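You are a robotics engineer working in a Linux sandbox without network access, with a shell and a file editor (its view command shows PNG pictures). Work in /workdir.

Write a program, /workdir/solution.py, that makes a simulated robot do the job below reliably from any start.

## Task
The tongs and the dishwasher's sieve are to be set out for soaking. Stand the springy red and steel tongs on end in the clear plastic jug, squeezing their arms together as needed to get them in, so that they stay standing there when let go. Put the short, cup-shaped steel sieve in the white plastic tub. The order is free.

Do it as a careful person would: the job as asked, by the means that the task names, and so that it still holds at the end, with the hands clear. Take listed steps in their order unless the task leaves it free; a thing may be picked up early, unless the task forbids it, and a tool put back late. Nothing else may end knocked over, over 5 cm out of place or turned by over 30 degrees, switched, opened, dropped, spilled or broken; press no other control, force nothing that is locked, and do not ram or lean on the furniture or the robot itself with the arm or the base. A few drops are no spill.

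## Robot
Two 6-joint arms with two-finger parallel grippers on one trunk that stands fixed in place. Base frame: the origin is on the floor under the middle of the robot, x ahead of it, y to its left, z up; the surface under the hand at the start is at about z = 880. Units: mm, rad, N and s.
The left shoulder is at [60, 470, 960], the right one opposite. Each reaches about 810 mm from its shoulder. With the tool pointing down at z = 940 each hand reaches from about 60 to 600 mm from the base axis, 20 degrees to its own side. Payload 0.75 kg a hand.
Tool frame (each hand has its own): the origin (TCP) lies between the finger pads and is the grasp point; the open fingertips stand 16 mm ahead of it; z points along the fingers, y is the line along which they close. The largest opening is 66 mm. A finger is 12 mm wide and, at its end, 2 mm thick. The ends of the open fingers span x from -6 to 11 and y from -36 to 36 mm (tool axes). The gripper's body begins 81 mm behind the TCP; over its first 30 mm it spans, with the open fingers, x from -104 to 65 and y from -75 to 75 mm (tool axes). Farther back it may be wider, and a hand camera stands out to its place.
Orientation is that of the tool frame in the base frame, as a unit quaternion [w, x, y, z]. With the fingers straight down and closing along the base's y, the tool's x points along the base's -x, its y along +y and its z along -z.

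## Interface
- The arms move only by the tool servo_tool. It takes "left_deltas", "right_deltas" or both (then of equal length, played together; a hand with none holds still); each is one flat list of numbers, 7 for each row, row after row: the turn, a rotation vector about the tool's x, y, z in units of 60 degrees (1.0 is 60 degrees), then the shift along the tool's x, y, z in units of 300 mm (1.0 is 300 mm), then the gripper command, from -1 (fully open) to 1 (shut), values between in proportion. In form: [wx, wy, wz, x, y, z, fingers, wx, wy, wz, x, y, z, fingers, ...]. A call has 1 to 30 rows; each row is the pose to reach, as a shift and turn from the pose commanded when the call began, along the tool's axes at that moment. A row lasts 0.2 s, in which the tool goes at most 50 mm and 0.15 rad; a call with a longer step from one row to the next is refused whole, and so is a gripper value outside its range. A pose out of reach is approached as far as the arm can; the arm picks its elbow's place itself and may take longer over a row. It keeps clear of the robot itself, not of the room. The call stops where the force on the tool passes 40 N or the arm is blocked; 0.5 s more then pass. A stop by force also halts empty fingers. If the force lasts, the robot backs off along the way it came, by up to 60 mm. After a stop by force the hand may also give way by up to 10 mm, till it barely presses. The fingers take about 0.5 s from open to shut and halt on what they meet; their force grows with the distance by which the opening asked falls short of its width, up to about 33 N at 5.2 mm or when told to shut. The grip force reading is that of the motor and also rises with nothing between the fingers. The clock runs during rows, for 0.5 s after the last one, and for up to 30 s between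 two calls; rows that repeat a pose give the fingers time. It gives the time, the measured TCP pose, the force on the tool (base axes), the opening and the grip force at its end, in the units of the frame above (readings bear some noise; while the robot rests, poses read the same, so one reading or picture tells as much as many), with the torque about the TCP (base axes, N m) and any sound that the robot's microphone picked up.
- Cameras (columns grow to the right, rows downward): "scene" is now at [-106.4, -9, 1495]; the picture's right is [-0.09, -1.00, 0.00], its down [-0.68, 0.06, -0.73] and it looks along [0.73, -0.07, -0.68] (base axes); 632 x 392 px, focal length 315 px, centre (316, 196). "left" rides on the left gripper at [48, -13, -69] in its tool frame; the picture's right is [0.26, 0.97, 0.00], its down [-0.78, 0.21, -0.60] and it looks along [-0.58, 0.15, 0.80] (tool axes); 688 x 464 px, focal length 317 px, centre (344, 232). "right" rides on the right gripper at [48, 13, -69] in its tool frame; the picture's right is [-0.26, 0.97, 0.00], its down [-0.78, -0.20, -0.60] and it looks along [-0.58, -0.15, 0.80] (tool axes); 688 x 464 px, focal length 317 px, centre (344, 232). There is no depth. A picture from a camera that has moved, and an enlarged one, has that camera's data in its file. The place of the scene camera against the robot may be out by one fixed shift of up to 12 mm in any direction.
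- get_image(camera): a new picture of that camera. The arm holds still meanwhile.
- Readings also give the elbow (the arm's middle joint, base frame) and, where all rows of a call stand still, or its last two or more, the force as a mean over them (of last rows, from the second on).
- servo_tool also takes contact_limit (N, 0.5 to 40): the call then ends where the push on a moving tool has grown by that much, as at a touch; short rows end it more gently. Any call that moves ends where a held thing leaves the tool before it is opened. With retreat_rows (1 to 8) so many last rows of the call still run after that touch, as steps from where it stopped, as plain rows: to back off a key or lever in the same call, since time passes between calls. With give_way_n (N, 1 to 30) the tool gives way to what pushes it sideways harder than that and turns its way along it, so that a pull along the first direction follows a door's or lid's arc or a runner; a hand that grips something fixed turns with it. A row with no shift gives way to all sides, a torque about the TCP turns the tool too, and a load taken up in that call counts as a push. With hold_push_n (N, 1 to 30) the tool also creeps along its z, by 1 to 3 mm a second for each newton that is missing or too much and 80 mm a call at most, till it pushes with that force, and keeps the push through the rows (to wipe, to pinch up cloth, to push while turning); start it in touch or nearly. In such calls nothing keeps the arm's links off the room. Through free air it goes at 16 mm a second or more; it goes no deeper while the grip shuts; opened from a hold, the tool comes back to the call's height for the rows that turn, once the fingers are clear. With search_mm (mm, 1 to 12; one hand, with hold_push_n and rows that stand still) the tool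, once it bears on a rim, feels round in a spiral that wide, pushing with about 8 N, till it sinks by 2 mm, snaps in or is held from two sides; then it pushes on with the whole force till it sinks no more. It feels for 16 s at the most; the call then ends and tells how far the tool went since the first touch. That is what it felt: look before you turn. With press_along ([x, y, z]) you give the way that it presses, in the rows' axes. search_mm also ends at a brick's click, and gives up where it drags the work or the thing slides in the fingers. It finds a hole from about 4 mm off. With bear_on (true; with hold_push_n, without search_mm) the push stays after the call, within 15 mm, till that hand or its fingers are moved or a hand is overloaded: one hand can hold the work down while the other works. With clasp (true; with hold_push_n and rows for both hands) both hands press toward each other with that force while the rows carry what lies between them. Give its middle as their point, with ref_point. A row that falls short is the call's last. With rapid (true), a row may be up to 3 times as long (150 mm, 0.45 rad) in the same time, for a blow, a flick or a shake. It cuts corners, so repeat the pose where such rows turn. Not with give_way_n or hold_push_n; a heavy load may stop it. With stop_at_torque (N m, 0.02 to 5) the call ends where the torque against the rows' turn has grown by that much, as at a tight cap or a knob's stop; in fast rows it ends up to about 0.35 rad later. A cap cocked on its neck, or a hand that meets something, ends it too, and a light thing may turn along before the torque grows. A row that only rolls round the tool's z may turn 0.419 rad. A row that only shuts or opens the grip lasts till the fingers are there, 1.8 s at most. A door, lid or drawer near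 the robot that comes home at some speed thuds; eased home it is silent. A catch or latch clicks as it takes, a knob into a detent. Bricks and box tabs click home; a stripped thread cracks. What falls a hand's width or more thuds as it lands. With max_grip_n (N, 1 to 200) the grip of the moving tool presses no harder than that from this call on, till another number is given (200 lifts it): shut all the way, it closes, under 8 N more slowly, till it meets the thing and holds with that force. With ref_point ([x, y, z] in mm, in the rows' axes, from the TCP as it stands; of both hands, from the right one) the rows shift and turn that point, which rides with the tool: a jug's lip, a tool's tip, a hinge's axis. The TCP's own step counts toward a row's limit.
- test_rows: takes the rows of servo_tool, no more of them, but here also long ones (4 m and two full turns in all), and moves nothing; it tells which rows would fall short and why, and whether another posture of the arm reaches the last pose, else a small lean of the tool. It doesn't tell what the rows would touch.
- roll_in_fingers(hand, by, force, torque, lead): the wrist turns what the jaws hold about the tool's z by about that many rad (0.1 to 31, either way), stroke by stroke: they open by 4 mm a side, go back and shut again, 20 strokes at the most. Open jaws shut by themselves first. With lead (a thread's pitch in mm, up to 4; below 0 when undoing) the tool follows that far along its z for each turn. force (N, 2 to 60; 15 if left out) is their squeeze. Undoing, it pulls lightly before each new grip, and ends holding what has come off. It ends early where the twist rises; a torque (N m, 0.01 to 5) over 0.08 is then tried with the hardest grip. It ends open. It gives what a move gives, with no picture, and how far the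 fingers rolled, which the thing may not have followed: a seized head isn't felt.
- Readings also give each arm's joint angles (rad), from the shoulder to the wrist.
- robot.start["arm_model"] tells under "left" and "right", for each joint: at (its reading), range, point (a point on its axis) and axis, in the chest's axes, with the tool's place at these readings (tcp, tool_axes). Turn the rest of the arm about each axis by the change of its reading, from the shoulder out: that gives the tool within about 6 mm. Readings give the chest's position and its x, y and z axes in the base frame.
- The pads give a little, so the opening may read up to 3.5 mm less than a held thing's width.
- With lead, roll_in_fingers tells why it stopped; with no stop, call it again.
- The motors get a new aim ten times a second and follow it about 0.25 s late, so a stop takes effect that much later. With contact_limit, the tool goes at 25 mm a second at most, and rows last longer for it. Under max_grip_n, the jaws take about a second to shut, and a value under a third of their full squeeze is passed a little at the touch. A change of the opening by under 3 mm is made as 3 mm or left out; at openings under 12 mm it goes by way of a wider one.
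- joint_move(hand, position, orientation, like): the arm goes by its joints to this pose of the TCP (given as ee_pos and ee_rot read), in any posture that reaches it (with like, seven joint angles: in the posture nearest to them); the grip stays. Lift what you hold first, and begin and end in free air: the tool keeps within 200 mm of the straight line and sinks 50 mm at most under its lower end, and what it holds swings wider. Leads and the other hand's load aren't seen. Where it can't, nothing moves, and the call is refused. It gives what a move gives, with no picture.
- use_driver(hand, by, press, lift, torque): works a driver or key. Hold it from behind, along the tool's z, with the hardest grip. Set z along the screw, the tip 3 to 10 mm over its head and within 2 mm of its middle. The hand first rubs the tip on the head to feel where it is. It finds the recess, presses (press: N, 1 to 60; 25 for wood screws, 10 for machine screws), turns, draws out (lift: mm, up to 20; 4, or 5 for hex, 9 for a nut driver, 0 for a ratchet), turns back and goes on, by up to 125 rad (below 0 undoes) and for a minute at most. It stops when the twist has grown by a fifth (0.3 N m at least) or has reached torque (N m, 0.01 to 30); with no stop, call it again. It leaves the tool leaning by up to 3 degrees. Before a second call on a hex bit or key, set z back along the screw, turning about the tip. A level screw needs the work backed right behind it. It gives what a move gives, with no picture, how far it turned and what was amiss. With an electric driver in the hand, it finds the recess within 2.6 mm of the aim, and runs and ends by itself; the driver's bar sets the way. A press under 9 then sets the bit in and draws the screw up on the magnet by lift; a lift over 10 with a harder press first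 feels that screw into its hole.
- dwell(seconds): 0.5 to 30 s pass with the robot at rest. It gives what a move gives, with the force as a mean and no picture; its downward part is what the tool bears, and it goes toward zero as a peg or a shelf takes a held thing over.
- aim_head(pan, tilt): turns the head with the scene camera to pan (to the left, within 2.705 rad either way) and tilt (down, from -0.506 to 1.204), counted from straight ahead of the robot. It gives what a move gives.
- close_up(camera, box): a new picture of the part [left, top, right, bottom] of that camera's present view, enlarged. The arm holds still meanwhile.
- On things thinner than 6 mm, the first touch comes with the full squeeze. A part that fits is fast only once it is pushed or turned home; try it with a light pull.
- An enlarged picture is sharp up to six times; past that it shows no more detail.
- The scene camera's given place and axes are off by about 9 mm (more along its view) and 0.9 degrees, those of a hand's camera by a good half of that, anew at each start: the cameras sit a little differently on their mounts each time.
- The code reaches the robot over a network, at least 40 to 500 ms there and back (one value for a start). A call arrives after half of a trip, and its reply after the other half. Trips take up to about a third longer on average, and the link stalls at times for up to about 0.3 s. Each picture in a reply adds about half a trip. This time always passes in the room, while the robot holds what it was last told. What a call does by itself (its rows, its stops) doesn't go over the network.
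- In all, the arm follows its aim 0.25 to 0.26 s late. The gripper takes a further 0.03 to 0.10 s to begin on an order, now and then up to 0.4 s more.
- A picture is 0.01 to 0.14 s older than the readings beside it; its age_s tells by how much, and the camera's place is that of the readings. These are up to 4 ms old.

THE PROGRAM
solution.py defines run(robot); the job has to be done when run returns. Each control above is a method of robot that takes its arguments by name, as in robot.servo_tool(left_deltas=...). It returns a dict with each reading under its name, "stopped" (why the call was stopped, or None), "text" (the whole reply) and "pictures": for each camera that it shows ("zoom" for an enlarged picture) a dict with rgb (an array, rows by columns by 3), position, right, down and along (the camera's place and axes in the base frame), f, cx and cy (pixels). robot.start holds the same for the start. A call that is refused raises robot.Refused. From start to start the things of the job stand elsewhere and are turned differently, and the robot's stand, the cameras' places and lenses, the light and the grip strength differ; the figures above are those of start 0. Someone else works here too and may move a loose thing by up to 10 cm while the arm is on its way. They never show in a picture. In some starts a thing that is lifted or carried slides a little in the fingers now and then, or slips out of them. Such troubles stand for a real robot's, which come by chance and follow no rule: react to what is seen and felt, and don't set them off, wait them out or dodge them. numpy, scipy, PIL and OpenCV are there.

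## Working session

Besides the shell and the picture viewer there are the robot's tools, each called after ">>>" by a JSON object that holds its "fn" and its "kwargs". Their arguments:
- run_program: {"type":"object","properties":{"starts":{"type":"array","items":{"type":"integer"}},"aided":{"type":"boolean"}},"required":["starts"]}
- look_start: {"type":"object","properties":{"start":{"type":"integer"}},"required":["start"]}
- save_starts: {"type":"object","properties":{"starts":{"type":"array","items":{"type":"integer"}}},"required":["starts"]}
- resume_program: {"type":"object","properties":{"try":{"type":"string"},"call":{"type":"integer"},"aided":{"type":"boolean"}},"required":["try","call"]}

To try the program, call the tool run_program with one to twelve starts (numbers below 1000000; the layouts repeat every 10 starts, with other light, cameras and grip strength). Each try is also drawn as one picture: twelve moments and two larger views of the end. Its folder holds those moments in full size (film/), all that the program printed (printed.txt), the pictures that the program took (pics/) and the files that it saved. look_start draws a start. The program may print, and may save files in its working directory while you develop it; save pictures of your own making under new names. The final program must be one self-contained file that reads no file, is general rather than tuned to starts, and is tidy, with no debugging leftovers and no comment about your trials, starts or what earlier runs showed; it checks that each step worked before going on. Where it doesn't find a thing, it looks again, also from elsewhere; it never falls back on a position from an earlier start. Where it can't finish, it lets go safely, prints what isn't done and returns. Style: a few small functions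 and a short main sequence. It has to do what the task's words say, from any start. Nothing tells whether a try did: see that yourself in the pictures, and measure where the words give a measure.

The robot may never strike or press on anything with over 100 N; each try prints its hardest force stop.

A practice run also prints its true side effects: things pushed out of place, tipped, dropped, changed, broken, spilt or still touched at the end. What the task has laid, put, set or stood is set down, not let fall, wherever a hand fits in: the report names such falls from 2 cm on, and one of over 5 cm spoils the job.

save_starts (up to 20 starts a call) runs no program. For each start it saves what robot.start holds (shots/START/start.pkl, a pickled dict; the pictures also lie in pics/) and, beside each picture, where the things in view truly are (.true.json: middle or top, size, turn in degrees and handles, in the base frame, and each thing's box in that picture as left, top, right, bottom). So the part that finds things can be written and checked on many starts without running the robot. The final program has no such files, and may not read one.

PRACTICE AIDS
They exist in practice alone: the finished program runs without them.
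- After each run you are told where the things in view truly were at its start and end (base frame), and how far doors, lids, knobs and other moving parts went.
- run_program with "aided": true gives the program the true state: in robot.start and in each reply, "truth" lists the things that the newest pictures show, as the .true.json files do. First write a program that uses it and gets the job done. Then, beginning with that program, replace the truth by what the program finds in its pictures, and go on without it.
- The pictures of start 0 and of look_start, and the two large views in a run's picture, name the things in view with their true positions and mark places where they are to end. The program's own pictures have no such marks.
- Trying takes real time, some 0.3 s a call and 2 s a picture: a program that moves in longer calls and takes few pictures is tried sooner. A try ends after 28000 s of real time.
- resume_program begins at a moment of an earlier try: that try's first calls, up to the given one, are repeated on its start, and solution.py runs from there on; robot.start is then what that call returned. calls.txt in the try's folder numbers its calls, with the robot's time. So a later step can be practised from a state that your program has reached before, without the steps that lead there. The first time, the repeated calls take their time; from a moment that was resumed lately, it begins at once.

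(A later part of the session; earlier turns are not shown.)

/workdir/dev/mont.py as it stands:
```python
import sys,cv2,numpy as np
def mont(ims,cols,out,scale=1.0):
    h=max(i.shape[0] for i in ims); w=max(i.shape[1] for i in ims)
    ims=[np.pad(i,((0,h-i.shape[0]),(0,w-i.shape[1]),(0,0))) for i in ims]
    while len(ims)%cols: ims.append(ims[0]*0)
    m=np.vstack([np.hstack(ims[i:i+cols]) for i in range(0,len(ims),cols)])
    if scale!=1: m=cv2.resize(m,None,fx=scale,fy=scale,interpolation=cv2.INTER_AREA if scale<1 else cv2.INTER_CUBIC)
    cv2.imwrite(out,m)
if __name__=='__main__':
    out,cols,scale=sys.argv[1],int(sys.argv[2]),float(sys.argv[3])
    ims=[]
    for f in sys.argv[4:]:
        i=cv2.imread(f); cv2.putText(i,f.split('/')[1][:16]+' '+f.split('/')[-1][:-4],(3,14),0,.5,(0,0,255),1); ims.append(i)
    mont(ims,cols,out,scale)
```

```bash
cd /workdir; sed -n 400,900p dev/main.py
```

```text
    def __init__(self, robot):
        self.robot, self.errors = robot, np.zeros(18)
        self.mount = inv(read_pose(robot.start)) @ View(robot.start["pictures"]["left"]).given
        robot.aim_head(pan=.17, tilt=.76)
        self.wide = View(robot.get_image(camera="scene")["pictures"]["scene"])

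    def correct(self, view, errors=None):
        errors = self.errors if errors is None else errors
        if view.joints is None:
            view.camera = view.given @ nudge(errors[12:])
        else:
            view.camera = forward(view.joints + errors[:6]) @ nudge(errors[6:12]) @ MOUNT
        return view

    def scene(self, point, reach):
        """An enlarged picture that shows so many mm to either side of the point."""
        x, y, z = apply(inv(self.correct(self.wide).camera), np.array([point], float))[0]
        size = self.wide.size
        half = size * np.clip(reach * self.wide.f / z / size[0], 1 / 12, 1 / 2)
        centre = np.clip(self.wide.centre + self.wide.f * np.array([x, y]) / z, half, size - half)
        box = np.r_[centre - half, centre + half].tolist()
        return self.correct(View(self.robot.close_up(camera="scene", box=box)["pictures"]["zoom"]))

    def hand(self):
        view = View(self.robot.get_image(camera="left")["pictures"]["left"])
        view.joints = inverse(view.given @ inv(self.mount))
        return self.correct(view)

    def adjust(self, sightings, things):
        """Finds the errors, and the places of the things, that best explain the traced edges."""
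        def poses(x):
            flat = x[18:].reshape(-1, 3) * [20, 20, .1]
            return {name: level(pose) @ frame([dx, dy, 0], yaw * Z) for (name, pose), (dx, dy, yaw) in zip(things.items(), flat)}

        def misfit(x):
            errors, places, misses = x[:18] * self.DOUBT, poses(x), [x]
            for view, traces in sightings:
                self.correct(view, errors)
                for name, (edges, (u, v, nu, nv)) in traces.items():
                    pose = forward(view.joints + errors[:6]) if name == "fingers" else places[name]
                    pu, pv = view.project(edges, pose)[:2]
                    misses.append(((pu[0] - u) * nu + (pv[0] - v) * nv) / 2)
            return np.concatenate(misses)

        x = least_squares(misfit, np.r_[self.errors / self.DOUBT, np.zeros(3 * len(things))], loss="soft_l1", max_nfev=15).x
        self.errors = x[:18] * self.DOUBT
        things.update(poses(x))


def is_flat(pose):
    return pose[2, 2] > .995 and pose[2, 3] < BOARD + 30


def level(pose):
    """This pose, set flat on the drainboard."""
    return frame([*pose[:2, 3], BOARD], np.arctan2(pose[1, 0], pose[0, 0]) * Z)


def read_pose(reply):
    return frame(reply["left_ee_pos"], Rotation.from_quat(np.roll(reply["left_ee_rot"], -1)).as_rotvec())


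def layout_outline(things):
    """The outlines of all things together, in the base frame."""
    def outline(eye):
        parts = [(np.vstack(whole(name)(apply(inv(pose), eye[None])[0])), pose) for name, pose in things.items()]
        return [np.c_[apply(pose, edges), edges[:, 3:] @ pose[:3, :3].T][::2] for edges, pose in parts]
    return outline


def sight_layout(eyes, view, things, doubt):
    """Lines the things up with a hand camera's picture and traces their edges and the fingers'."""
    tool = forward(view.joints + eyes.errors[:6])
    tries = [fit(layout_outline(things), [view], np.eye(4), [8, 8, 8, doubt, doubt, doubt], pivot=tool) for _ in range(3)]
    shift = max(tries, key=lambda f: f[1])[0]
    traces = {name: view.trace(whole(name), shift @ pose) for name, pose in things.items()
              if view.match(whole(name), shift @ pose, 2) > .45}
    traces["fingers"] = view.trace(finger_outline, fit(finger_outline, [view], tool, [4, 4, 6, .005, .005, .005])[0])
    return view, traces


# ---------------------------------------------------------------- moving

class Arm:
    """Moves the left arm to true poses, making up for its joints' offsets, sag and friction."""
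    LEAD = np.array([2, 19, -8, -4, -3, 2]) * 1e-3  # of a joint's aim over its angle: this much,
    SAG = np.array([0, -60, 14, 0, 0, 0]) * 1e-6  # plus this for each mm of reach,
    FRICTION = np.array([2, 17, 7, 3, 4, 3]) * 1e-3  # plus this the way that it turns

    def __init__(self, robot, eyes):
        self.robot, self.eyes, self.reading, self.opening = robot, eyes, robot.start, OPEN
        self.aim = inverse(read_pose(robot.start))
        self.hold = np.eye(4)  # the tool's pose in the frame of the thing that it grips
        self.load = np.zeros((0, 4))  # that thing as balls in the tool's frame

    def joints(self):
        return inverse(read_pose(self.reading)) + self.eyes.errors[:6]

    def pose(self):
        return forward(self.joints())

    def held(self):
        return self.pose() @ inv(self.hold)

    def look(self, point, reach, load=True):
        """The scene camera's picture round this point, but for what the arm hides, and its load."""
        balls, tool = np.vstack([hand_balls(self.reading["left_width"]), self.load[:None if load else 0]]), self.pose()
        forearm = np.linspace(tool[:3, 3] - HAND * tool[:3, 2], self.reading["left_elbow"], 8)
        return self.eyes.scene(point, reach).shade(np.r_[carried(tool, balls), np.c_[forearm, np.full(8, 40)]])

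    def look_at_fingers(self, point):
        """Both cameras' pictures of a thing in or before the fingers."""
        hand = carried(self.pose(), hand_balls(self.reading["left_width"]))
        return [self.look(point, 230, load=False), self.eyes.hand().shade(hand)]

    def send(self, aims, openings=None):
        steps = inv(forward(self.aim)) @ forward(aims)
        openings = np.full(len(aims), self.opening) if openings is None else openings
        rows = np.c_[turn_of(steps) / (np.pi / 3), steps[:, :3, 3] / 300, 1 - 2 * openings / OPEN]
        self.reading, self.aim = self.robot.servo_tool(left_deltas=rows.ravel().tolist()), aims[-1]
        if self.reading["stopped"]:
            self.aim = inverse(read_pose(self.reading))
            raise Setback(f"the arm stopped: {self.reading['stopped']}")

    def grip(self, opening):
        """Opens or shuts the fingers slowly, but for the narrowest stretch, where they take no small steps."""
        start, self.opening, self.load = self.reading["left_width"], opening, self.load[:0]
        steps = np.linspace(start, opening, int(abs(opening - start) / 4) + 2)[1:]
        openings = np.r_[steps[(steps > 14) & (steps < OPEN)], opening, opening, opening]
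        self.send(np.array([self.aim] * len(openings)), openings)

    def holding(self):
        return self.opening == 0 and self.reading["left_width"] > .8

    def follow(self, path, pace):
        """Goes along a fine path of joint angles, easing in and out, at up to pace mm a row."""
        reach = norm(forward(path)[:, :2, 3] - SHOULDER[:2], axis=1)
        aims = path - self.eyes.errors[:6] + self.LEAD + np.outer(reach, self.SAG)
        drag = self.aim - aims[0]
        least, most = np.minimum(-self.FRICTION, drag), np.maximum(self.FRICTION, drag)
        for aim, step in zip(aims, np.diff(path, axis=0, prepend=path[:1])):
            drag = np.clip(drag + 3 * step, least, most)
            aim += drag
        poses = forward(aims)
        length, angle = gap(poses[:-1], poses[1:])
        rows = np.r_[0, np.cumsum(np.maximum(length, 400 * angle) / pace + 1e-6)]
        ends = np.linspace(0, rows[-1], int(rows[-1] / 19) + 2)
        for a, b in zip(ends, ends[1:]):
            s = np.linspace(0, 1, int(1.5 * (b - a)) + 3)[1:]
            self.send(np.transpose([np.interp(a + (b - a) * s * s * (3 - 2 * s), rows, q) for q in aims.T]))

    def settle(self, goal, within):
        for _ in range(3):
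            if gap(self.pose(), goal)[0] > within:
                self.follow(np.linspace(self.joints(), inverse(goal), 20), 10)
        if gap(self.pose(), goal)[0] > within + 4:
            raise Setback("the hand does not get to its place")

    def straight(self, *goals, pace=12, within=np.inf):
        """Moves the tool in straight lines through these poses."""
        poses, s = [self.pose()], np.linspace(0, 1, 41)[1:, None]
        for goal in goals:
            step = inv(poses[-1]) @ goal
            poses += list(poses[-1] @ frame(s * step[:3, 3], s * turn_of(step)))
        self.follow(np.clip(inverse(np.array(poses)), LOW - .1, HIGH + .1), pace)
        self.settle(goals[-1], within)

    def travel(self, goal, things, within=np.inf):
        """Goes to this pose by the joints, on a path that is bent clear of the things."""
        start, end, balls = self.joints(), inverse(goal), np.vstack([hand_balls(self.opening), self.load])

        def path(x, s):
            bends = np.sin(np.outer(s, [np.pi, 2 * np.pi])) * [.2, .08]
            return start + np.outer(s, end - start) + bends @ x.reshape(x.shape[:-1] + (2, 6))

        def score(x):
            s = np.linspace(0, 1, 18)[1:-1]
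            q = path(x, s)
            wanted = np.minimum(30, np.minimum(first + 120 * s, last + 120 * (1 - s)))
            return -(crowding(clearance(forward(q), balls, things), wanted) + strain(q)).sum(1) - .1 * (x * x).sum(1)

        first, last = clearance(forward(np.array([start, end])), balls, things)
        bend = max(np.zeros(12), optimise(score, 12, 7, 200), key=lambda x: score(x[None])[0])
        self.follow(path(bend, np.linspace(0, 1, 150)), 28 if len(self.load) else 40)
        self.settle(goal, within)


# ---------------------------------------------------------------- planning
# A grasp is the tool's pose in the thing's frame; an entry lists the thing's poses from above its vessel down to
# its floor. Both take free choices x between -1 and 1, and give a cost for straying from the best ones.

def bail_grasp(x):
    across, along, side = 1.25 * x[:, 0], 1.2 * x[:, 1], np.pi * (x[:, 2] > 0)
    grasp = frame([0, 0, 85.5]) @ spin(X, across) @ pointing(0, along, side) @ frame([-3.5, 0, 3])
    return grasp, .3 * across ** 2 + .2 * along ** 2


def tub_entry(x, tub):
    near, lean, askew = 6 + 6 * x[:, 1:2], np.outer(.15 + .15 * x[:, 2], [1, .6, .2, 0]), .55 * x[:, 3:] ** 3
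    heights = [86, 50, 20, FLOOR - 2] + 35 * (lean + abs(askew))
    spots = frame(tub[:3, 3]) @ spin(Z, bearing(tub)) @ slide(-X, near) @ slide(Z, heights)
    cost = (near / 16) ** 2 + 6 * lean ** 2 + 30 * askew ** 2
    return spots @ spin(-Y, lean) @ spin(Z, 4 * x[:, :1]) @ slide(-X, 20 * askew) @ spin(Y, askew), cost[:, 0]


def arms_grasp(x):
    along, tilt, side = 60 + 10 * x[:, 0], .3 + .35 * x[:, 1], np.pi * (x[:, 2] > 0)
    grasp = slide(X, along) @ slide(Z, 2 + 5.2 * abs(np.sin(tilt))) @ pointing(0, tilt, side) @ frame([-3.5, 0, -16.7])
    return grasp, .3 * x[:, 0] ** 2 + 3 * (tilt - .35) ** 2


def jug_entry(x, jug):
    s, first, last = np.array([0, .45, .85, 1]), .35 + .33 * x[:, 1], .27 + .15 * x[:, 2]
    beyond = np.maximum(140 * np.tan(last) - 36, 4)
    spots = slide(X, np.outer(beyond, s)) @ slide(Z, 168 * (1 - s) + FLOOR * s)
    spots = frame(jug[:3, 3]) @ spin(Z, bearing(jug) + 1.5 * x[:, :1]) @ spots
    cost = (first - .2) ** 2 + 3 * (last - .25) ** 2 + x[:, 3] ** 2
    return spots @ tips_down(np.outer(first, 1 - s) + np.outer(last, s), .5 * x[:, 3:]), cost


# opening: of the fingers, to go round the thing; load: the held thing as balls; held: its outline in the grip.
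Job = namedtuple("Job", "name vessel opening widths grasp entry lift foot load held play")
JOBS = [
    Job("sieve", "tub", 28, (.8, 6.5), bail_grasp, tub_entry, 80, np.array([[0, 0, 0]]),
        np.array([(x, y, 20, 24) for x in (-14, 14) for y in (-14, 14)] + [(0, 0, 45, 42)], float), whole("sieve"),
        [6, 3, 6, .15, .15, .08]),
    Job("tongs", "jug", 54, (12, 20), arms_grasp, jug_entry, 120, np.array([[237, 0, 9]]),
        np.array([(x, 0, 9, 14) for x in range(0, 240, 23)], float), lambda eye: tongs_outline(eye, -.012),
        [8, 2, 5, .02, .22, .02]),
]


def without(things, name):
    return {key: pose for key, pose in things.items() if key != name}


def plan(job, things, hold=None, joints=None):
    """The best grasp (unless the thing is held already) and the thing's poses on its way into the vessel."""
    others, balls = without(things, job.name), hand_balls(job.opening)

    def choose(x):
        grasp, cost = job.grasp(np.tanh(x[:, 4:])) if hold is None else (hold[None], 0)
        entry, more = job.entry(np.tanh(x[:, :4]), things[job.vessel])
        return grasp, entry, cost + more

    def score(x):
        grasp, entry, cost = choose(x)
        way = entry @ grasp[:, None]
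        tools = np.concatenate([way, way[:, -1:] @ slide(Z, -BACK)], 1)
        if hold is None:
            pick = things[job.name] @ grasp
            tools = np.concatenate([np.stack([pick @ slide(Z, -BACK), pick, slide(Z, job.lift) @ pick], 1), tools], 1)
            cost += crowding(clearance(pick, balls, {job.name: things[job.name]}), 4)
        q = inverse(tools)
        cost += (strain(q) + crowding(clearance(tools, balls, others), 6)).sum(1)
        aside = np.arctan2(way[:, 0, 1, 3], way[:, 0, 0, 3] + 100) - np.arctan2(way[:, 0, 1, 2], way[:, 0, 0, 2])
        cost += 4 * np.maximum(1.05 - aside, 0) ** 2  # the hand keeps out of the scene camera's line of sight
        cost += .1 * (np.diff(q, axis=1) ** 2).sum((1, 2)) + (0 if hold is None else .3 * ((q[:, 0] - joints) ** 2).sum(1))
        return -cost

    best = max((optimise(score, 7 if hold is None else 4, 8, 500) for _ in range(3)), key=lambda x: score(x[None])[0])
    if score(best[None])[0] < -60:
        raise Setback(f"the arm has no way to bring the {job.name} into the {job.vessel}")
    grasp, entry, _ = choose(best[None])
    return grasp[0], entry[0]


# ---------------------------------------------------------------- looking

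PARK = frame([300, 430, 1150]) @ pointing(0, 0)
CLOSE = [3, 3, 1, .01, .01, .03]  # how far a thing that nobody moved may be from where it was seen


def viewpoint(point, tilt, roll, things):
    """A tool pose from which the hand camera looks at this point, high above the things."""
    turn, back = (grid.ravel() for grid in np.meshgrid(np.linspace(-.7, .7, 15), np.arange(280, 450, 20)))
    aim = frame(point)
    tools = aim @ pointing(bearing(aim) + turn, tilt, roll) @ slide([.42, -.13, -.9], back) @ frame(-MOUNT[:3, 3])
    tools[:, 2, 3] = np.maximum(tools[:, 2, 3], BOARD + 200)
    cost = strain(inverse(tools)) + crowding(clearance(tools, hand_balls(OPEN), things), 40) + turn ** 2 + back / 300
    return tools[cost.argmin()]


def overviews(arm, things):
    """Pictures of the whole drainboard: from the head, then from the hand at two places."""
    yield arm.look([540, 100, BOARD + 70], 480)
    for y in () if arm.holding() else (230, 40):
        arm.travel(frame([400, y, 1230]) @ pointing(-.7, 0), things)
        yield arm.eyes.hand()


def inspect(arm, name, pose, depth):
    """How well the thing fits an enlarged picture near this pose, with the pose found and the picture."""
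    view = arm.look(middle(name, pose), 200 if name != "tongs" else 240)
    pose, quality = refine(name, [view], pose, CLOSE if is_flat(pose) else [3, 3, 3, .08, .03, .03], depth)
    return quality, pose, view


def find(arm, name, things, depth=2):
    """Looks where the thing was and, if in doubt, everywhere; notes its pose and gives the picture."""
    def belief(sighting):
        quality, pose, _ = sighting
        return quality + .15 * (name in things and norm(middle(name, pose) - middle(name, things[name])) < 40)

    found = [inspect(arm, name, things[name], depth)] if name in things else []
    for view in () if found and found[0][0] > SURE else overviews(arm, things):
        rows = chain(lying(name), standing(things["jug"]) if name == "tongs" else ())
        for pose, quality in search(name, view, rows, depth)[:3]:
            found.append(inspect(arm, name, pose, depth) if view.joints is None else (quality - .15, pose, view))
        if max(map(belief, found)) > .6:
            break
    _, pose, view = best = max(found, key=belief)
    if belief(best) < .6:
        raise Setback(f"no sight of the {name}")
    things[name] = pose
    return view


def is_done(arm, job, things):
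    """Finds the vessel and the thing, and tells whether its foot is down in there."""
    for name in (job.vessel, job.name):
        find(arm, name, things)
        things[name] = level(things[name]) if is_flat(things[name]) else things[name]
    x, y, z = apply(inv(things[job.vessel]) @ things[job.name], job.foot)[0]
    return np.hypot(x, y) < 50 and z < 45


def survey(arm, things):
    """Finds the things, then views them from the hand in several postures to calibrate."""
    sightings = []
    for name in SHAPES:
        view = find(arm, name, things, depth=12)
        sightings.append((view, {name: view.trace(whole(name), things[name])}))
    arm.eyes.adjust(sightings, things)
    for name, tilt, roll, doubt in (("sieve", .25, 0, .06), ("jug", .5, 0, .02), ("tub", .95, 1.5, .02), ("tub", 1.1, 2.8, .02)):
        arm.travel(viewpoint(middle(name, things[name]), tilt, roll, things), things)
        sightings.append(sight_layout(arm.eyes, arm.eyes.hand(), things, doubt))
        arm.eyes.adjust(sightings, things)


# ---------------------------------------------------------------- the job

def withdraw(arm, things):
    """Lets go, backs away from whatever is near and parks the arm out of sight."""
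    if arm.opening == 0:
        arm.grip(OPEN)
    tool = arm.pose()
    if tool[2, 3] < BOARD + 250:
        arm.straight(slide(Z, 12) @ tool @ slide(Z, -12), slide(Z, 45) @ tool @ slide(Z, -BACK), pace=16)
    arm.opening = OPEN
    if gap(arm.pose(), PARK)[0] > 30:
        arm.travel(PARK, things)


def check_place(arm, name, pose):
    """Looks whether the thing still lies there, as far as the hand lets it be seen."""
    shape, views = whole(name), arm.look_at_fingers(middle(name, pose))
    pose, _ = fit(shape, views, pose, [1.5, 1.5, 1.5, .003, .003, .01], count=400)
    lacking = sum(.5 * view.shown(shape, pose) - view.cover(view.outline(shape, pose), pose, 1.4)[0] for view in views)
    if lacking > .2:
        raise Setback(f"someone has moved the {name}")


def pick(arm, job, things):
    """Has a close look at the thing and grips it."""
    grasp, _ = plan(job, things)
    arm.travel(things[job.name] @ grasp @ slide(Z, -BACK), things)
    pose, quality = fit(whole(job.name), [arm.eyes.hand()], things[job.name], [3, 3, 1.5, .005, .005, .04])
    if quality < SEEN:
        raise Setback(f"the hand camera does not find the {job.name} where expected")
    things[job.name], arm.opening = pose, job.opening
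    for back, within in ((30, 6), (0, 2)):
        arm.straight(pose @ grasp @ slide(Z, -back), within=within)
        check_place(arm, job.name, pose)
    arm.grip(0)
    if not job.widths[0] < arm.reading["left_width"] < job.widths[1]:
        arm.grip(job.opening)
        raise Setback(f"the fingers did not shut on the {job.name} as they should")
    arm.hold = inv(pose) @ arm.pose()


def check_hold(arm, job):
    """Looks whether the thing has slid in the fingers, and notes the hold as it is now."""
    if not arm.holding():
        raise Setback(f"the {job.name} slipped out")
    tool, pose = arm.pose(), arm.held()
    views = arm.look_at_fingers(middle(job.name, pose))
    same, quality = fit(job.held, views, pose, [2.5, 2.5, 2.5, .01, .01, .01], pivot=tool)
    slides = [fit(job.held, views, pose, job.play, pivot=tool) for _ in range(3 if quality < SURE else 0)]
    pose, _ = max([(same if quality > SEEN else pose, max(quality, .2) + .13), *slides], key=lambda f: f[1])
    arm.hold = inv(pose) @ tool
    arm.load = carried(inv(arm.hold), job.load)


def lift(arm, job, height):
    """Raises the held thing until its foot is this high above the drainboard."""
    rise = BOARD + height - apply(arm.held(), job.foot)[0, 2]
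    arm.straight(slide(Z, max(rise, 0)) @ arm.pose(), pace=16)
    check_hold(arm, job)


def lower(arm, job, things):
    """Carries the thing over its vessel and down to its floor, looking at both on the way."""
    vessel, entry = things[job.vessel], plan(job, things, arm.hold, arm.joints())[1]
    arm.travel(entry[0] @ arm.hold, without(things, job.name), within=7)
    for pose, below, pace, within in zip(entry, entry[1:], (12, 12, 7), (7, 7, np.inf)):
        before = arm.hold
        check_hold(arm, job)
        find(arm, job.vessel, things)
        if gap(vessel, things[job.vessel])[0] > 12:
            raise Setback(f"the {job.vessel} has moved")
        if gap(before, arm.hold)[1] > .25:
            raise Setback(f"the {job.name} turned in the fingers")
        if norm(apply(inv(arm.hold), job.foot) - apply(inv(before), job.foot)) > 12:
            arm.straight(pose @ arm.hold, within=7)
        arm.straight(below @ arm.hold, pace=pace, within=within)


def put_back(arm, job, things, first):
    """Sets the thing down where it lay, so that it turns on its foot back into the first hold."""
    tool, slid, s = things[job.name] @ first, inv(arm.hold) @ first, np.linspace(1, 0, 5)[:, None]
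    feet = apply(tool @ frame(s * slid[:3, 3], s * turn_of(slid)) @ inv(first), job.foot)[:, 0]
    way = frame(feet[-1] - feet) @ tool
    arm.travel(slide(Z, 50) @ way[0], without(things, job.name))
    arm.straight(*way)
    arm.hold = first


def transfer(arm, job, things):
    """Brings the thing into its vessel; where that keeps failing, it is put back."""
    pick(arm, job, things)
    first, height = arm.hold, job.lift
    for tries in range(7):
        try:
            lift(arm, job, height)
            if tries < 4:
                lower(arm, job, things)
            else:
                put_back(arm, job, things, first)
            things[job.name] = arm.held()
            return arm.grip(job.opening)
        except Setback as trouble:
            if not arm.holding():
                raise
            print(trouble)
            height = SHAPES[job.vessel].solids[0][-1] + 15


def run(robot):
    arm, things, left, surveyed = Arm(robot, Eyes(robot)), {}, JOBS, False
    for _ in range(12):
        try:
            withdraw(arm, things)
            if not surveyed:
                survey(arm, things)
                surveyed = True
                continue
            left = [job for job in left if not is_done(arm, job, things)]
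            if not left:
                return
            transfer(arm, left[0], things)
        except (Setback, robot.Refused) as trouble:
            print(trouble)
    with suppress(Setback, robot.Refused):
        withdraw(arm, things)
    print("Not done:", ", ".join(f"the {job.name} into the {job.vessel}" for job in left))
```

```bash
cd /workdir; cat dev/dbg.py; cat dev/build.sh dev/f.sh dev/summ.py dev/holds.py
```

```text
# ======== DEBUG ========
import sys as _sys, pickle as _pk, traceback as _tb
np.set_printoptions(precision=1, suppress=True, linewidth=200)
_FULL={'tongs':'serving tongs','jug':'dosing jug','sieve':'tank sieve','tub':'food tub'}
_S=dict(n=0,T={},log=open('log.txt','w'),t=0,views=[])
def _p(*a): print(f"[{_S['t']:.0f}]",*a,file=_S['log'],flush=True)
def _note(r):
    _S['t']=r.get('time',_S['t'])
    for t in r.get('truth',None) or []:
        if t['name'] in _FULL.values():
            o=_S['T'].get(t['name'])
            if o is None or np.abs(np.subtract(o['centre'],t['centre'])).max()>1.5:
                _p('   truth',t['name'],t['centre'],t.get('yaw'),t.get('tilt'),t.get('foot_top_z')); _S['T'][t['name']]=t
class _R:
    def __init__(s,r): s.r=r; s.start=r.start; s.Refused=r.Refused; s.calls=0
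    def __getattr__(s,k):
        f=getattr(s.r,k)
        def g(**kw):
            r=f(**kw); s.calls+=1; _note(r)
            if r.get('stopped'): _p('STOP call',s.calls,r['stopped'],r.get('left_force'),r.get('left_joint angles'))
            elif k=='servo_tool':
                snd=[l for l in r['text'].split('\n') if 'sound' in l or 'hear' in l]
                if snd: _p('SOUND',s.calls,snd)
            return r
        return g
_vi=View.__init__
def _v(self,pic): _vi(self,pic); self.rgb=pic['rgb']; self.pic=pic
View.__init__=_v
def _draw(view,shape,pose,tag):
    im=(view.rgb[...,::-1]*(.6+.4*view.clear[...,None])).astype(np.uint8).copy(); u,v=view.project(view.outline(shape,pose),pose)[:2]
    for a,b in zip(u[0],v[0]):
        if abs(a)<5000 and abs(b)<5000: cv2.circle(im,(int(a),int(b)),1,(0,255,0),-1)
    cv2.putText(im,tag,(5,20),0,.6,(0,0,255),2); _S['n']+=1
    cv2.imwrite(f"o{_S['n']:02d}_{tag.split()[0]}.jpg",im)
    _S['views'].append(dict(n=_S['n'],tag=tag,pic=view.pic,camera=view.camera,pose=pose,clear=view.clear.astype(bool),T=dict(_S['T'])))
_fit=fit
def fit(shape,views,pose,*a,**k):
    p,q=_fit(shape,views,pose,*a,**k); who=_sys._getframe(1).f_code.co_name
    if who=='<genexpr>': who=_sys._getframe(2).f_code.co_name+'2'
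    if who=='check_hold' and a[0][3]!=.01: who+='2'
    if not any(w in who for w in ('refine','search','sight_layout','listcomp','genexpr','lambda')):
        d=inv(pose)@p; _p(f"fit#{_S['n']+1}",who,f'q={q:.2f}',[round(float(v.match(shape,p)),2) for v in views] if len(views)>1 else '','moved',p[:3,3]-pose[:3,3],'turn',np.degrees(turn_of(d)),'at',p[:3,3])
        if who=='check_place': _p('PLACE',[(round(float(v.shown(shape,p)),2),round(float(v.cover(v.outline(shape,p),p,1.4)[0]),2)) for v in views])
        for v in views: _draw(v,shape,p,f'{who} {q:.2f}')
    return p,q
_ref=refine
def refine(name,views,pose,*a,**k):
    p,q=_ref(name,views,pose,*a,**k); _p(f"fit#{_S['n']+1}",'confirm_'+name,f'q={q:.2f}','moved',p[:3,3]-pose[:3,3],'at',p[:3,3])
    _draw(views[0],whole(name),p,f'confirm_{name} {q:.2f}'); return p,q
def _wrap(name):
    f=getattr(Arm,name)
    def g(s,*a,**k):
        c=s.robot.calls
        try: return f(s,*a,**k)
        finally:
            r=s.reading; m=''
            if name!='grip':
                goal=a[-1] if name=='straight' else a[0]; m=f"miss {s.pose()[:3,3]-goal[:3,3]} {np.degrees(gap(s.pose(),goal)[1]):.1f}deg"
            _p(name,f'calls {c+1}-{s.robot.calls}',m,'at',s.pose()[:3,3],'w',r['left_width'],'gf',r['left_grip_force'],'F',r['left_force'])
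    setattr(Arm,name,g)
for _n in ('travel','straight','grip'): _wrap(_n)
_snd=Arm.send; _S['moves']=[]
def _s(s,aims,*a,**k):
    a0=s.aim.copy(); q0=inverse(read_pose(s.reading)); _snd(s,aims,*a,**k)
    _S['moves'].append(dict(aims=np.vstack([a0,aims]),q0=q0,q=inverse(read_pose(s.reading)),opening=s.opening,w=s.reading['left_width'],who=[_sys._getframe(i).f_code.co_name for i in range(1,5)]))
Arm.send=_s
_adj=Eyes.adjust
def _a(s,si,th): _adj(s,si,th); _p('adjust',np.degrees(s.errors[:6]),s.errors[6:9],s.errors[12:15],{k:len(v[0]) for k,v in si[-1][1].items()})
Eyes.adjust=_a
_ch=check_hold
def check_hold(arm,job):
    hold=arm.hold; _ch(arm,job); h=arm.hold; d=hold@inv(h); p=arm.pose()@inv(h)
    _p('HOLD',job.name,'tool in thing',h[:3,3],'change',np.degrees(turn_of(d)),'thing mid',middle(job.name,p),'tilt %.0f'%np.degrees(np.arccos(p[2,2]))); return h
_run=run
def run(robot):
    _note(robot.start)
    try: _run(_R(robot))
    except Exception as e: _p(_tb.format_exc()); print('EXC',repr(e))
    _pk.dump(_S['views'],open('views.pkl','wb')); _pk.dump(_S['moves'],open('moves.pkl','wb'))
cd /workdir; if [ "$1" = clean ]; then cp dev/main.py solution.py; else cat dev/main.py dev/dbg.py > solution.py; fi; python3 -c "import ast;ast.parse(open('solution.py').read())"
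grep -v '^\[[0-9]*\] \(adjust\|fit#[0-9]* check_hold2\)' /workdir/runs/$1_start$2/log.txt | cut -c1-${5:-150} | awk -F'[][]' -v a=$3 -v b=$4 '$2>=a && $2<=b'
import sys,glob,re
for d in sorted(glob.glob(f'/workdir/runs/{sys.argv[1]}_start*'),key=lambda p:int(p.split('start')[1])):
    L=open(d+'/log.txt').read().split('\n'); ev=[]
    for l in L:
        if 'STOP' in l: ev.append(l[:150])
        elif 'SOUND' in l: ev.append(l.split(']')[0]+'] '+l.split("heard:")[-1].strip(" ']"))
        elif 'HOLD' in l:
            ch=[float(v) for v in l.split('change [')[1].split(']')[0].split()]
            if max(map(abs,ch))>4: ev.append(l.split(' tool')[0]+' '+str(ch))
        elif 'Error' in l: ev.append(l)
    q={}
    for l in L:
        m=re.search(r'fit#\d+ (\S+) q=(\S+)',l)
        if m: q.setdefault(m[1],[]).append(float(m[2]))
    print(d.split('/')[-1],L[-2].split(']')[0]+']','| '.join(ev))
    if len(sys.argv)>2: print('    ',' '.join(f"{k.replace('confirm_','')}:{min(v):.2f}-{max(v):.2f}" for k,v in q.items()))
import sys,glob,re,numpy as np
for d in sorted(glob.glob(f'/workdir/runs/{sys.argv[1]}_start*')):
    out=[];same=None;best=None;tilt={}
    for l in open(d+'/log.txt'):
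        m=re.search(r'truth \S+ (tongs|sieve) \[.*?\] \S+ (\S+)',l)
        if m: tilt[m[1]]=m[2]
        m=re.search(r'check_hold(2?) q=(\S+) .*turn \[(.*?)\]',l)
        if m:
            v=(float(m[2]),np.linalg.norm([float(x) for x in m[3].split()]))
            if not m[1]: same,best=v,None
            elif best is None or v[0]>best[0]: best=v
        m=re.search(r'HOLD (\S+).* tilt (\S+)',l)
        if m:
            out.append(f"{m[1][0]}{same[0]:.2f}"+(f"{best[0]-same[0]:+.2f}@{best[1]:.0f}" if best else '')+(f"!{m[2]}/{tilt[m[1]]}" if abs(float(m[2])-float(tilt[m[1]]))>4 else ''))
    print(d[-7:],' '.join(out[:16]).replace('0.','.'))
```

```bash
cd /workdir; python3 dev/summ.py 012; sh dev/f.sh 012 41 150 230 190
```

```text
012_start35 [195] [105] HOLD sieve [-1.1, 6.7, 4.3]| [146] thud
012_start40 [253] [160] STOP call 105 stopped in row 9 (left hand): the held thing left the tool; the commanded pose is now the measured one [0.3, -1.5, -1.2] [0.609, 0| [196] thud
012_start41 [224] [104] HOLD sieve [-4.3, -7.2, -1.5]| [164] thud| [168] HOLD tongs [0.2, 33.8, 2.3]
012_start42 [198] [105] HOLD sieve [-0.6, -4.5, 0.5]| [145] thud
012_start43 [210] [155] thud
012_start44 [218] [108] HOLD sieve [-6.4, -0.8, -0.0]| [162] thud
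012_start45 [218] [160] thud
012_start46 [185] [136] thud
012_start48 [253] [190] thud
012_start49 [242] [153] STOP call 82 stopped in row 8 (left hand): the held thing left the tool; the commanded pose is now the measured one [-0.5, -0.3, 0.0] [0.607, 0.| [188] thud
[153] travel calls 70-70 miss [-3.2 -5.2  1.5] 0.5deg at [388.1 117.3 965.6] w 65.9 gf 0.0 F [-10.9, 9.6, -2.5]
[153] fit#61 pick q=0.87  moved [ 0.4  0.2 -1.5] turn [-0.1  0.  -0.1] at [394.5 154.1 866.5]
[156] straight calls 72-72 miss [-0.1 -1.3  1.4] 0.7deg at [390.1 104.8 916.8] w 54.1 gf 0.0 F [2.5, -0.8, 4.4]
[156] fit#62 check_place q=0.90 [0.95, 0.86] moved [ 0.3 -0.6 -0.2] turn [0.  0.  0.1] at [394.7 153.5 866.3]
[156] PLACE [(0.8, 0.77), (0.9, 0.78)]
[159] straight calls 75-75 miss [-0.2 -0.6  0.1] 0.1deg at [389.1  95.7 887.2] w 54.1 gf 0.2 F [1.6, 0.3, 5.6]
[159] fit#64 check_place q=0.88 [0.94, 0.81] moved [ 0.8 -0.2 -1.1] turn [0.  0.  0.1] at [395.2 153.8 865.4]
[159] PLACE [(0.73, 0.7), (0.93, 0.76)]
[164]    truth serving tongs [389.0, 36.0, 877.0] -89.0 0 [868.0, 886.0]
[164] SOUND 78 ['heard: thud']
[164] grip calls 78-78  at [388.   94.7 886.5] w 16.2 gf 29.3 F [-2.2, 2.8, 6.4]
[168]    truth serving tongs [393.0, 43.0, 957.0] -86.0 32 [883.0, 1030.0]
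[168] straight calls 79-79 miss [ 1.2  0.8 -3.9] 0.5deg at [389.2  95.5 995.3] w 16.2 gf 26.9 F [1.6, -0.7, -9.7]
[168] fit#66 check_hold q=0.11 [0.29, -0.07] moved [ 0.   0.  -1.7] turn [ 0.   0.1 -0.3] at [395.5 155.  974. ]
[168] HOLD tongs tool in thing [45.3 -1.5 17.5] change [ 0.2 33.8  2.3] thing mid [388.5  42.7 949.1] tilt 34
[178]    truth serving tongs [432.0, 11.0, 1121.0] -95.0 75 [1035.0, 1207.0]
[185]    truth serving tongs [505.0, 4.0, 1138.0] -53.0 121 [1026.0, 1250.0]
[185] travel calls 82-83 miss [-1.7 -0.1 -1.1] 0.5deg at [ 471.8   31.9 1189.5] w 16.2 gf 27.2 F [-4.7, 4.3, -0.8]
[185] fit#74 check_hold q=0.38 [0.06, 0.7] moved [ 1.9  1.3 -0.9] turn [0.  0.1 0. ] at [ 466.    40.1 1236.1]
[185] HOLD tongs tool in thing [45.3 -1.5 17.5] change [-0. -0.  0.] thing mid [ 505.3    0.9 1136.1] tilt 123
[185] fit#82 confirm_jug q=0.78 moved [ 0.2 -0.1 -0.5] at [557.4 -45.1 867.5]
[190]    truth serving tongs [520.0, -10.0, 1075.0] -56.0 115 [958.0, 1191.0]
[190] straight calls 87-87 miss [-1.3 -0.7  2.3] 0.5deg at [ 490.    15.2 1130.1] w 16.2 gf 26.3 F [-11.1, 12.8, -5.8]
[190] fit#83 check_hold q=0.41 [0.13, 0.69] moved [ 1.6  1.7 -0.1] turn [ 0.   0.3 -0.1] at [ 487.5   21.  1178.2]
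[190] HOLD tongs tool in thing [45.3 -1.5 17.5] change [-0. -0. -0.] thing mid [ 519.4  -12.7 1072.7] tilt 118
[190] fit#91 confirm_jug q=0.78 moved [0.1 0.1 0. ] at [557.4 -45.  867.5]
[196]    truth serving tongs [534.0, -19.0, 1012.0] -58.0 110 [892.0, 1133.0]
[196]    truth dosing jug [540.0, -49.0, 938.0] -179.0 0 [868.0, 1008.0]
[196] straight calls 91-91 miss [0.6 1.  0.4] 0.3deg at [ 508.3    1.9 1070.7] w 16.2 gf 26.7 F [-12.5, 15.5, -5.7]
[196] fit#92 check_hold q=0.36 [0.0, 0.72] moved [3.2 0.3 1.1] turn [-0.  -0.2 -0.2] at [ 510.9    3.  1120.4]
[196] HOLD tongs tool in thing [45.3 -1.5 17.5] change [-0. -0.  0.] thing mid [ 533.4  -21.6 1009.5] tilt 112
[196] fit#100 confirm_jug q=0.77 moved [-2.5  0.9  0. ] at [554.9 -44.2 867.5]
[201]    truth serving tongs [537.0, -25.0, 993.0] -60.0 108 [872.0, 1114.0]
[201] straight calls 95-95 miss [-1.1 -0.3  3.2] 0.3deg at [ 513.    -5.1 1051.7] w 16.2 gf 26.7 F [-10.3, 13.1, -2.3]
[205]    truth serving tongs [548.0, -21.0, 988.0] -45.0 114 [872.0, 1104.0]
[205]    truth dosing jug [540.0, -47.0, 938.0] -179.0 0 [868.0, 1008.0]
[205] grip calls 96-96  at [ 514.1   -5.7 1049.5] w 54.1 gf 0.1 F [-3.0, 3.6, 2.2]
[209] straight calls 97-97 miss [-1.2  0.1  1. ] 0.3deg at [ 458.9   34.6 1138.7] w 54.1 gf 0.2 F [12.9, -15.0, 3.6]
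[224] travel calls 98-100 miss [ 1.1  0.4 -1. ] 0.6deg at [ 301.1  430.4 1149. ] w 65.9 gf 0.3 F [10.2, -2.2, 6.4]
[224] fit#101 confirm_jug q=0.59 moved [-0.5  1.  -0. ] at [554.4 -43.1 867.5]
[224] fit#102 confirm_jug q=0.62 moved [-0.3  0.1 -0.6] at [554.3 -42.8 867.8]
[224] fit#103 confirm_jug q=0.31 moved [ 0.1 -0.4 -0.6] at [567.3 106.2 867.1]
[224] fit#104 confirm_jug q=0.30 moved [0.2 0.6 0.2] at [716.7 -40.7 867.9]
[224] fit#105 confirm_tongs q=0.76 moved [-1.6  6.3 -2.2] at [ 511.7    1.1 1098.1]
```

```bash
cd /workdir; for s in 40 49; do echo == $s; grep -B6 -A8 STOP runs/012_start$s/log.txt | cut -c1-220; done; ls runs/012_start40 | head -5; grep -n -i "left the tool" runs/012_start40/calls.txt runs/012_start49/calls.txt | cut -c1-400
```

```text
== 40
[154] fit#79 check_place q=0.93 [0.99, 0.87] moved [ 0.4 -1.2 -0.6] turn [-0.  -0.1  0.2] at [354.  259.9 866.7]
[154] PLACE [(0.79, 0.79), (0.93, 0.83)]
[156] straight calls 102-102 miss [ 0.3 -1.1 -0. ] 0.4deg at [352.8 201.9 887.6] w 53.7 gf 0.1 F [2.6, -0.4, 6.0]
[156] fit#81 check_place q=0.90 [0.95, 0.85] moved [ 1.1 -1.1 -0.8] turn [-0.  -0.   0.2] at [354.7 260.  866.5]
[156] PLACE [(0.75, 0.72), (0.93, 0.83)]
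[160]    truth serving tongs [347.0, 149.0, 877.0] -84.0 0 [868.0, 886.0]
[160] STOP call 105 stopped in row 9 (left hand): the held thing left the tool; the commanded pose is now the measured one [0.3, -1.5, -1.2] [0.609, 0.173, 0.0, 2.0, 0.344, 0.855, -1.344]
[160] grip calls 105-105  at [350.9 200.4 886.6] w 17.7 gf 3.3 F [0.3, -1.5, -1.2]
[169]    truth serving tongs [334.0, 149.0, 877.0] -89.0 1 [867.0, 887.0]
[169] grip calls 106-106  at [351.6 200.7 886.9] w 66.0 gf 0.1 F [0.8, -0.4, -1.0]
[172] straight calls 107-107 miss [-0.3 -0.2 -0.3] 0.3deg at [ 351.8  226.5 1007.3] w 66.0 gf 0.0 F [0.3, -2.5, -9.7]
[178] travel calls 108-108 miss [0.6 1.7 0.9] 0.6deg at [ 300.6  431.7 1150.9] w 66.0 gf 0.1 F [1.4, -1.8, -8.1]
[178] fit#83 confirm_jug q=0.69 moved [ 0.6  0.  -2.1] at [673.3  57.1 865.9]
[178] fit#84 confirm_jug q=0.69 moved [ 2.  -0.7 -2.1] at [673.   57.  866.2]
[178] fit#85 confirm_jug q=0.40 moved [-2.9  1.3 -0.2] at [576.  -88.7 867.5]
== 49
[146] fit#65 check_place q=0.93 [0.96, 0.9] moved [ 0.3 -0.   0.3] turn [-0.  -0.1  0.4] at [348.5 266.  866.1]
[146] PLACE [(0.79, 0.76), (0.97, 0.9)]
[149] straight calls 79-79 miss [0.2 0.6 1.3] 0.3deg at [347.4 208.  887.2] w 54.1 gf 0.7 F [1.9, 3.7, 15.5]
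[149] fit#67 check_place q=0.91 [0.94, 0.88] moved [-0.  -0.1  0.2] turn [ 0.  -0.   0.7] at [348.2 266.  865.9]
[149] PLACE [(0.75, 0.71), (0.97, 0.9)]
[153]    truth serving tongs [346.0, 148.0, 877.0] -85.0 0 [868.0, 886.0]
[153] STOP call 82 stopped in row 8 (left hand): the held thing left the tool; the commanded pose is now the measured one [-0.5, -0.3, 0.0] [0.607, 0.161, 0.0, 2.014, 0.351, 0.82, -1.244]
[153] grip calls 82-82  at [347.7 205.6 887.2] w 22.1 gf 1.6 F [-0.5, -0.3, 0.0]
[156]    truth serving tongs [338.0, 148.0, 877.0] -88.0 1 [867.0, 887.0]
[156] grip calls 83-83  at [348.7 205.8 887.6] w 66.0 gf 0.0 F [-1.7, 2.2, -0.1]
[160] straight calls 84-84 miss [0.7 0.2 2.1] 0.4deg at [ 349.1  231.  1010.6] w 66.0 gf 0.0 F [-0.8, -0.7, -8.8]
[166] travel calls 85-85 miss [0.1 2.9 0.5] 0.6deg at [ 300.1  432.9 1150.5] w 66.0 gf 0.0 F [0.5, -1.3, -9.5]
[166] fit#69 confirm_jug q=0.79 moved [-0.3 -0.  -0.6] at [522.4  69.1 867.4]
[166] fit#70 confirm_tongs q=0.92 moved [-0.5 -2.  -0.4] at [347.7 264.  865.3]
[175] travel calls 88-88 miss [-0.6 -1.3 -0.5] 0.2deg at [347.6 229.8 964. ] w 66.0 gf 0.1 F [2.6, 0.2, 7.6]
calls.txt
film
film.png
log.txt
moves.pkl
```

```bash
cd /workdir; ls runs/012_start41 | grep -E '^o(6[6-9]|7|8[0-4]|9[23])'; python3 dev/mont.py dev/a.png 2 1 runs/012_start41/o74* runs/012_start41/o75* runs/012_start41/o92* runs/012_start41/o93*
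```

```text
o66_check_hold.jpg
o67_check_hold.jpg
o68_check_hold2.jpg
o69_check_hold2.jpg
o70_check_hold2.jpg
o71_check_hold2.jpg
o72_check_hold2.jpg
o73_check_hold2.jpg
o74_check_hold.jpg
o75_check_hold.jpg
o76_check_hold2.jpg
o77_check_hold2.jpg
o78_check_hold2.jpg
o79_check_hold2.jpg
o80_check_hold2.jpg
o81_check_hold2.jpg
o82_confirm_jug.jpg
o83_check_hold.jpg
o84_check_hold.jpg
o92_check_hold.jpg
o93_check_hold.jpg
```

View /workdir/dev/a.png

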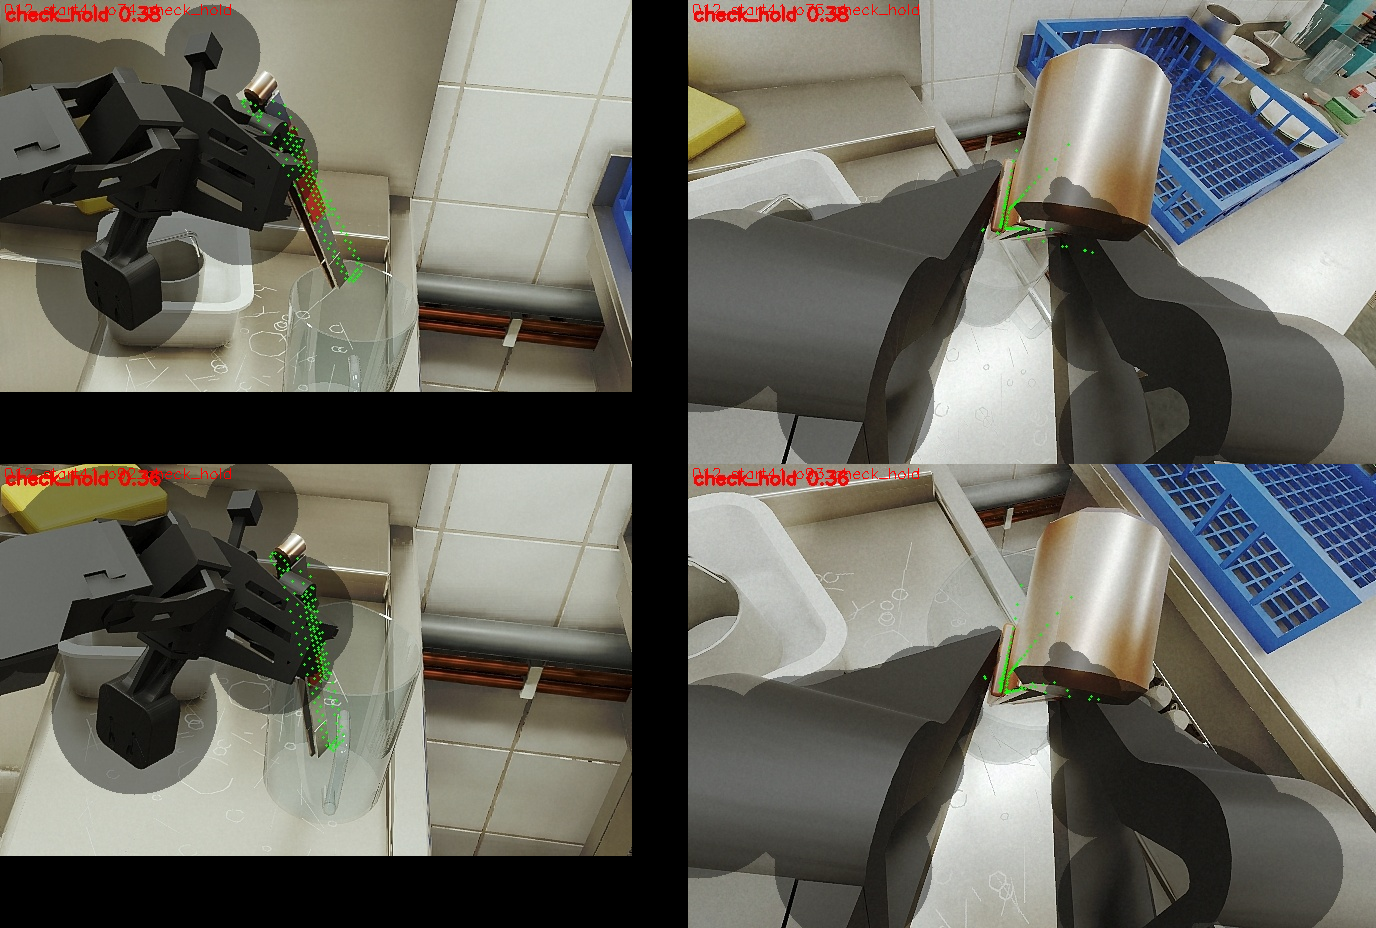

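```bash
cd /workdir; for d in runs/012_start*; do echo -n "${d##*start}: "; grep PLACE $d/log.txt | python3 -c "
import sys,re
for l in sys.stdin:
    v=eval(l.split('PLACE')[1]); print('%.2f'%sum(.5*a-b for a,b in v),end=' ')
print()"; done; grep -B1 PLACE runs/012_start44/log.txt | head -4 | cut -c1-160;  grep -B1 PLACE runs/012_start48/log.txt | cut -c1-160 | tail -14; cat runs/012_start48/printed.txt
```

```text
35: -0.56 -0.46 -0.72 -0.69 
40: -0.60 -0.48 -0.76 -0.71 -0.78 -0.73 
41: -0.50 -0.33 -0.70 -0.63 
42: -0.28 -0.21 -0.75 -0.71 
43: -0.65 -0.52 -0.66 -0.59 
44: -0.51 0.12 -0.55 -0.51 
45: -0.59 -0.33 -0.74 -0.69 
46: -0.56 -0.52 -0.73 -0.49 
48: -0.21 -0.18 0.80 -0.63 -0.57 
49: -0.53 -0.47 -0.78 -0.75 -0.72 -0.75 
[92] fit#18 check_place q=0.76 [0.91, 0.62] moved [-0.7  1.5  1.2] turn [ 0.  -0.   0.5] at [468.5 207.4 869.5]
[92] PLACE [(0.87, 0.83), (0.77, 0.5)]
--
[95] fit#20 check_place q=0.43 [0.88, -0.02] moved [-0.3  1.9 -0.3] turn [ 0.  -0.   0.1] at [468.9 207.8 868. ]
[91] fit#21 check_place q=0.42 [0.08, 0.75] moved [-0.5  0.2  0.1] turn [ 0.1  0.  -0. ] at [449.7  41.5 867.9]
[91] PLACE [(0.03, 0.03), (0.74, 0.57)]
--
[93] fit#23 check_place q=0.41 [0.04, 0.78] moved [-0.7  0.1  0.4] turn [ 0.   0.  -0.1] at [449.5  41.3 868.3]
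[93] PLACE [(0.02, 0.02), (0.59, 0.47)]
--
[153] fit#71 check_place q=0.04 [0.12, -0.03] moved [ 0.1  0.1 -0.6] turn [-0.   0.   0.5] at [351.2 167.8 866.3]
[153] PLACE [(0.77, 0.1), (0.9, -0.06)]
--
[184] fit#82 check_place q=0.88 [0.97, 0.79] moved [ 0.7 -0.4  1.5] turn [-0.  -0.  -0.2] at [380.6 152.2 867. ]
[184] PLACE [(0.77, 0.75), (0.91, 0.72)]
--
[186] fit#84 check_place q=0.86 [0.96, 0.76] moved [-1.7  0.2  1.3] turn [-0.  -0.2  0.4] at [378.2 152.9 866.8]
[186] PLACE [(0.7, 0.69), (0.9, 0.68)]
someone has moved the tongs
```

```bash
cd /workdir; python3 dev/mont.py dev/a.png 2 1 runs/012_start44/o18* runs/012_start44/o19* runs/012_start44/o20* runs/012_start44/o21*; sh dev/f.sh 012 44 85 112 170
```

```text
[89] travel calls 37-37 miss [-0.1  0.1 -0.6] 0.1deg at [ 470.2  269.7 1001.1] w 66.0 gf 0.0 F [-0.6, 0.4, 5.3]
[89] fit#17 pick q=0.77  moved [-0.5 -3.5  0.3] turn [-0.   0.1  1.5] at [469.2 205.9 868.3]
[92] straight calls 39-39 miss [ 0.5 -0.   0.4] 0.3deg at [469.6 228.3 969.4] w 28.1 gf 0.0 F [2.0, 0.5, 4.2]
[92] fit#18 check_place q=0.76 [0.91, 0.62] moved [-0.7  1.5  1.2] turn [ 0.  -0.   0.5] at [468.5 207.4 869.5]
[92] PLACE [(0.87, 0.83), (0.77, 0.5)]
[95] straight calls 42-42 miss [-1.1 -0.3 -0.9] 0.1deg at [468.3 205.5 948.2] w 28.1 gf 0.0 F [1.7, 0.3, 4.8]
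[95] fit#20 check_place q=0.43 [0.88, -0.02] moved [-0.3  1.9 -0.3] turn [ 0.  -0.   0.1] at [468.9 207.8 868. ]
[95] PLACE [(0.66, 0.61), (0.73, -0.04)]
[98] grip calls 45-45  at [468.1 204.8 945.8] w 2.0 gf 33.5 F [-5.1, 1.1, 3.4]
[102]    truth tank sieve [476.0, 197.0, 988.0] -91.0 0 [943.0, 1033.0]
[102] straight calls 46-46 miss [ 0.4  1.  -4. ] 0.8deg at [ 468.5  205.9 1021.5] w 2.0 gf 33.4 F [2.7, -0.9, -9.3]
[102] fit#22 check_hold q=0.61 [0.67, 0.55] moved [-0.1 -0.1  0.8] turn [ 0.1 -0.2  0.1] at [468.9 207.6 944.8]
[102] HOLD sieve tool in thing [ 1.1 -0.9 76.7] change [ 0.1 -0.2  0.1] thing mid [469.2 207.2 989.8] tilt 1
[108]    truth tank sieve [640.0, 122.0, 1002.0] -65.0 7 [950.0, 1053.0]
[108] travel calls 49-49 miss [0.1 1.2 1.5] 0.2deg at [ 632.7  135.5 1036.3] w 2.0 gf 33.2 F [-22.2, 9.7, -3.8]
[108] fit#30 check_hold q=0.46 [0.7, 0.22] moved [-0.7  2.3 -3.7] turn [-0.1 -0.1  0.1] at [640.3 133.7 956.4]
[108] HOLD sieve tool in thing [ 5.4  0.9 80.6] change [-6.4 -0.8 -0. ] thing mid [ 629.9  135.3 1000.3] tilt 8
[108] fit#38 confirm_tub q=1.00 moved [-0.4 -0.2  0.6] at [640.9 129.8 868.6]
```

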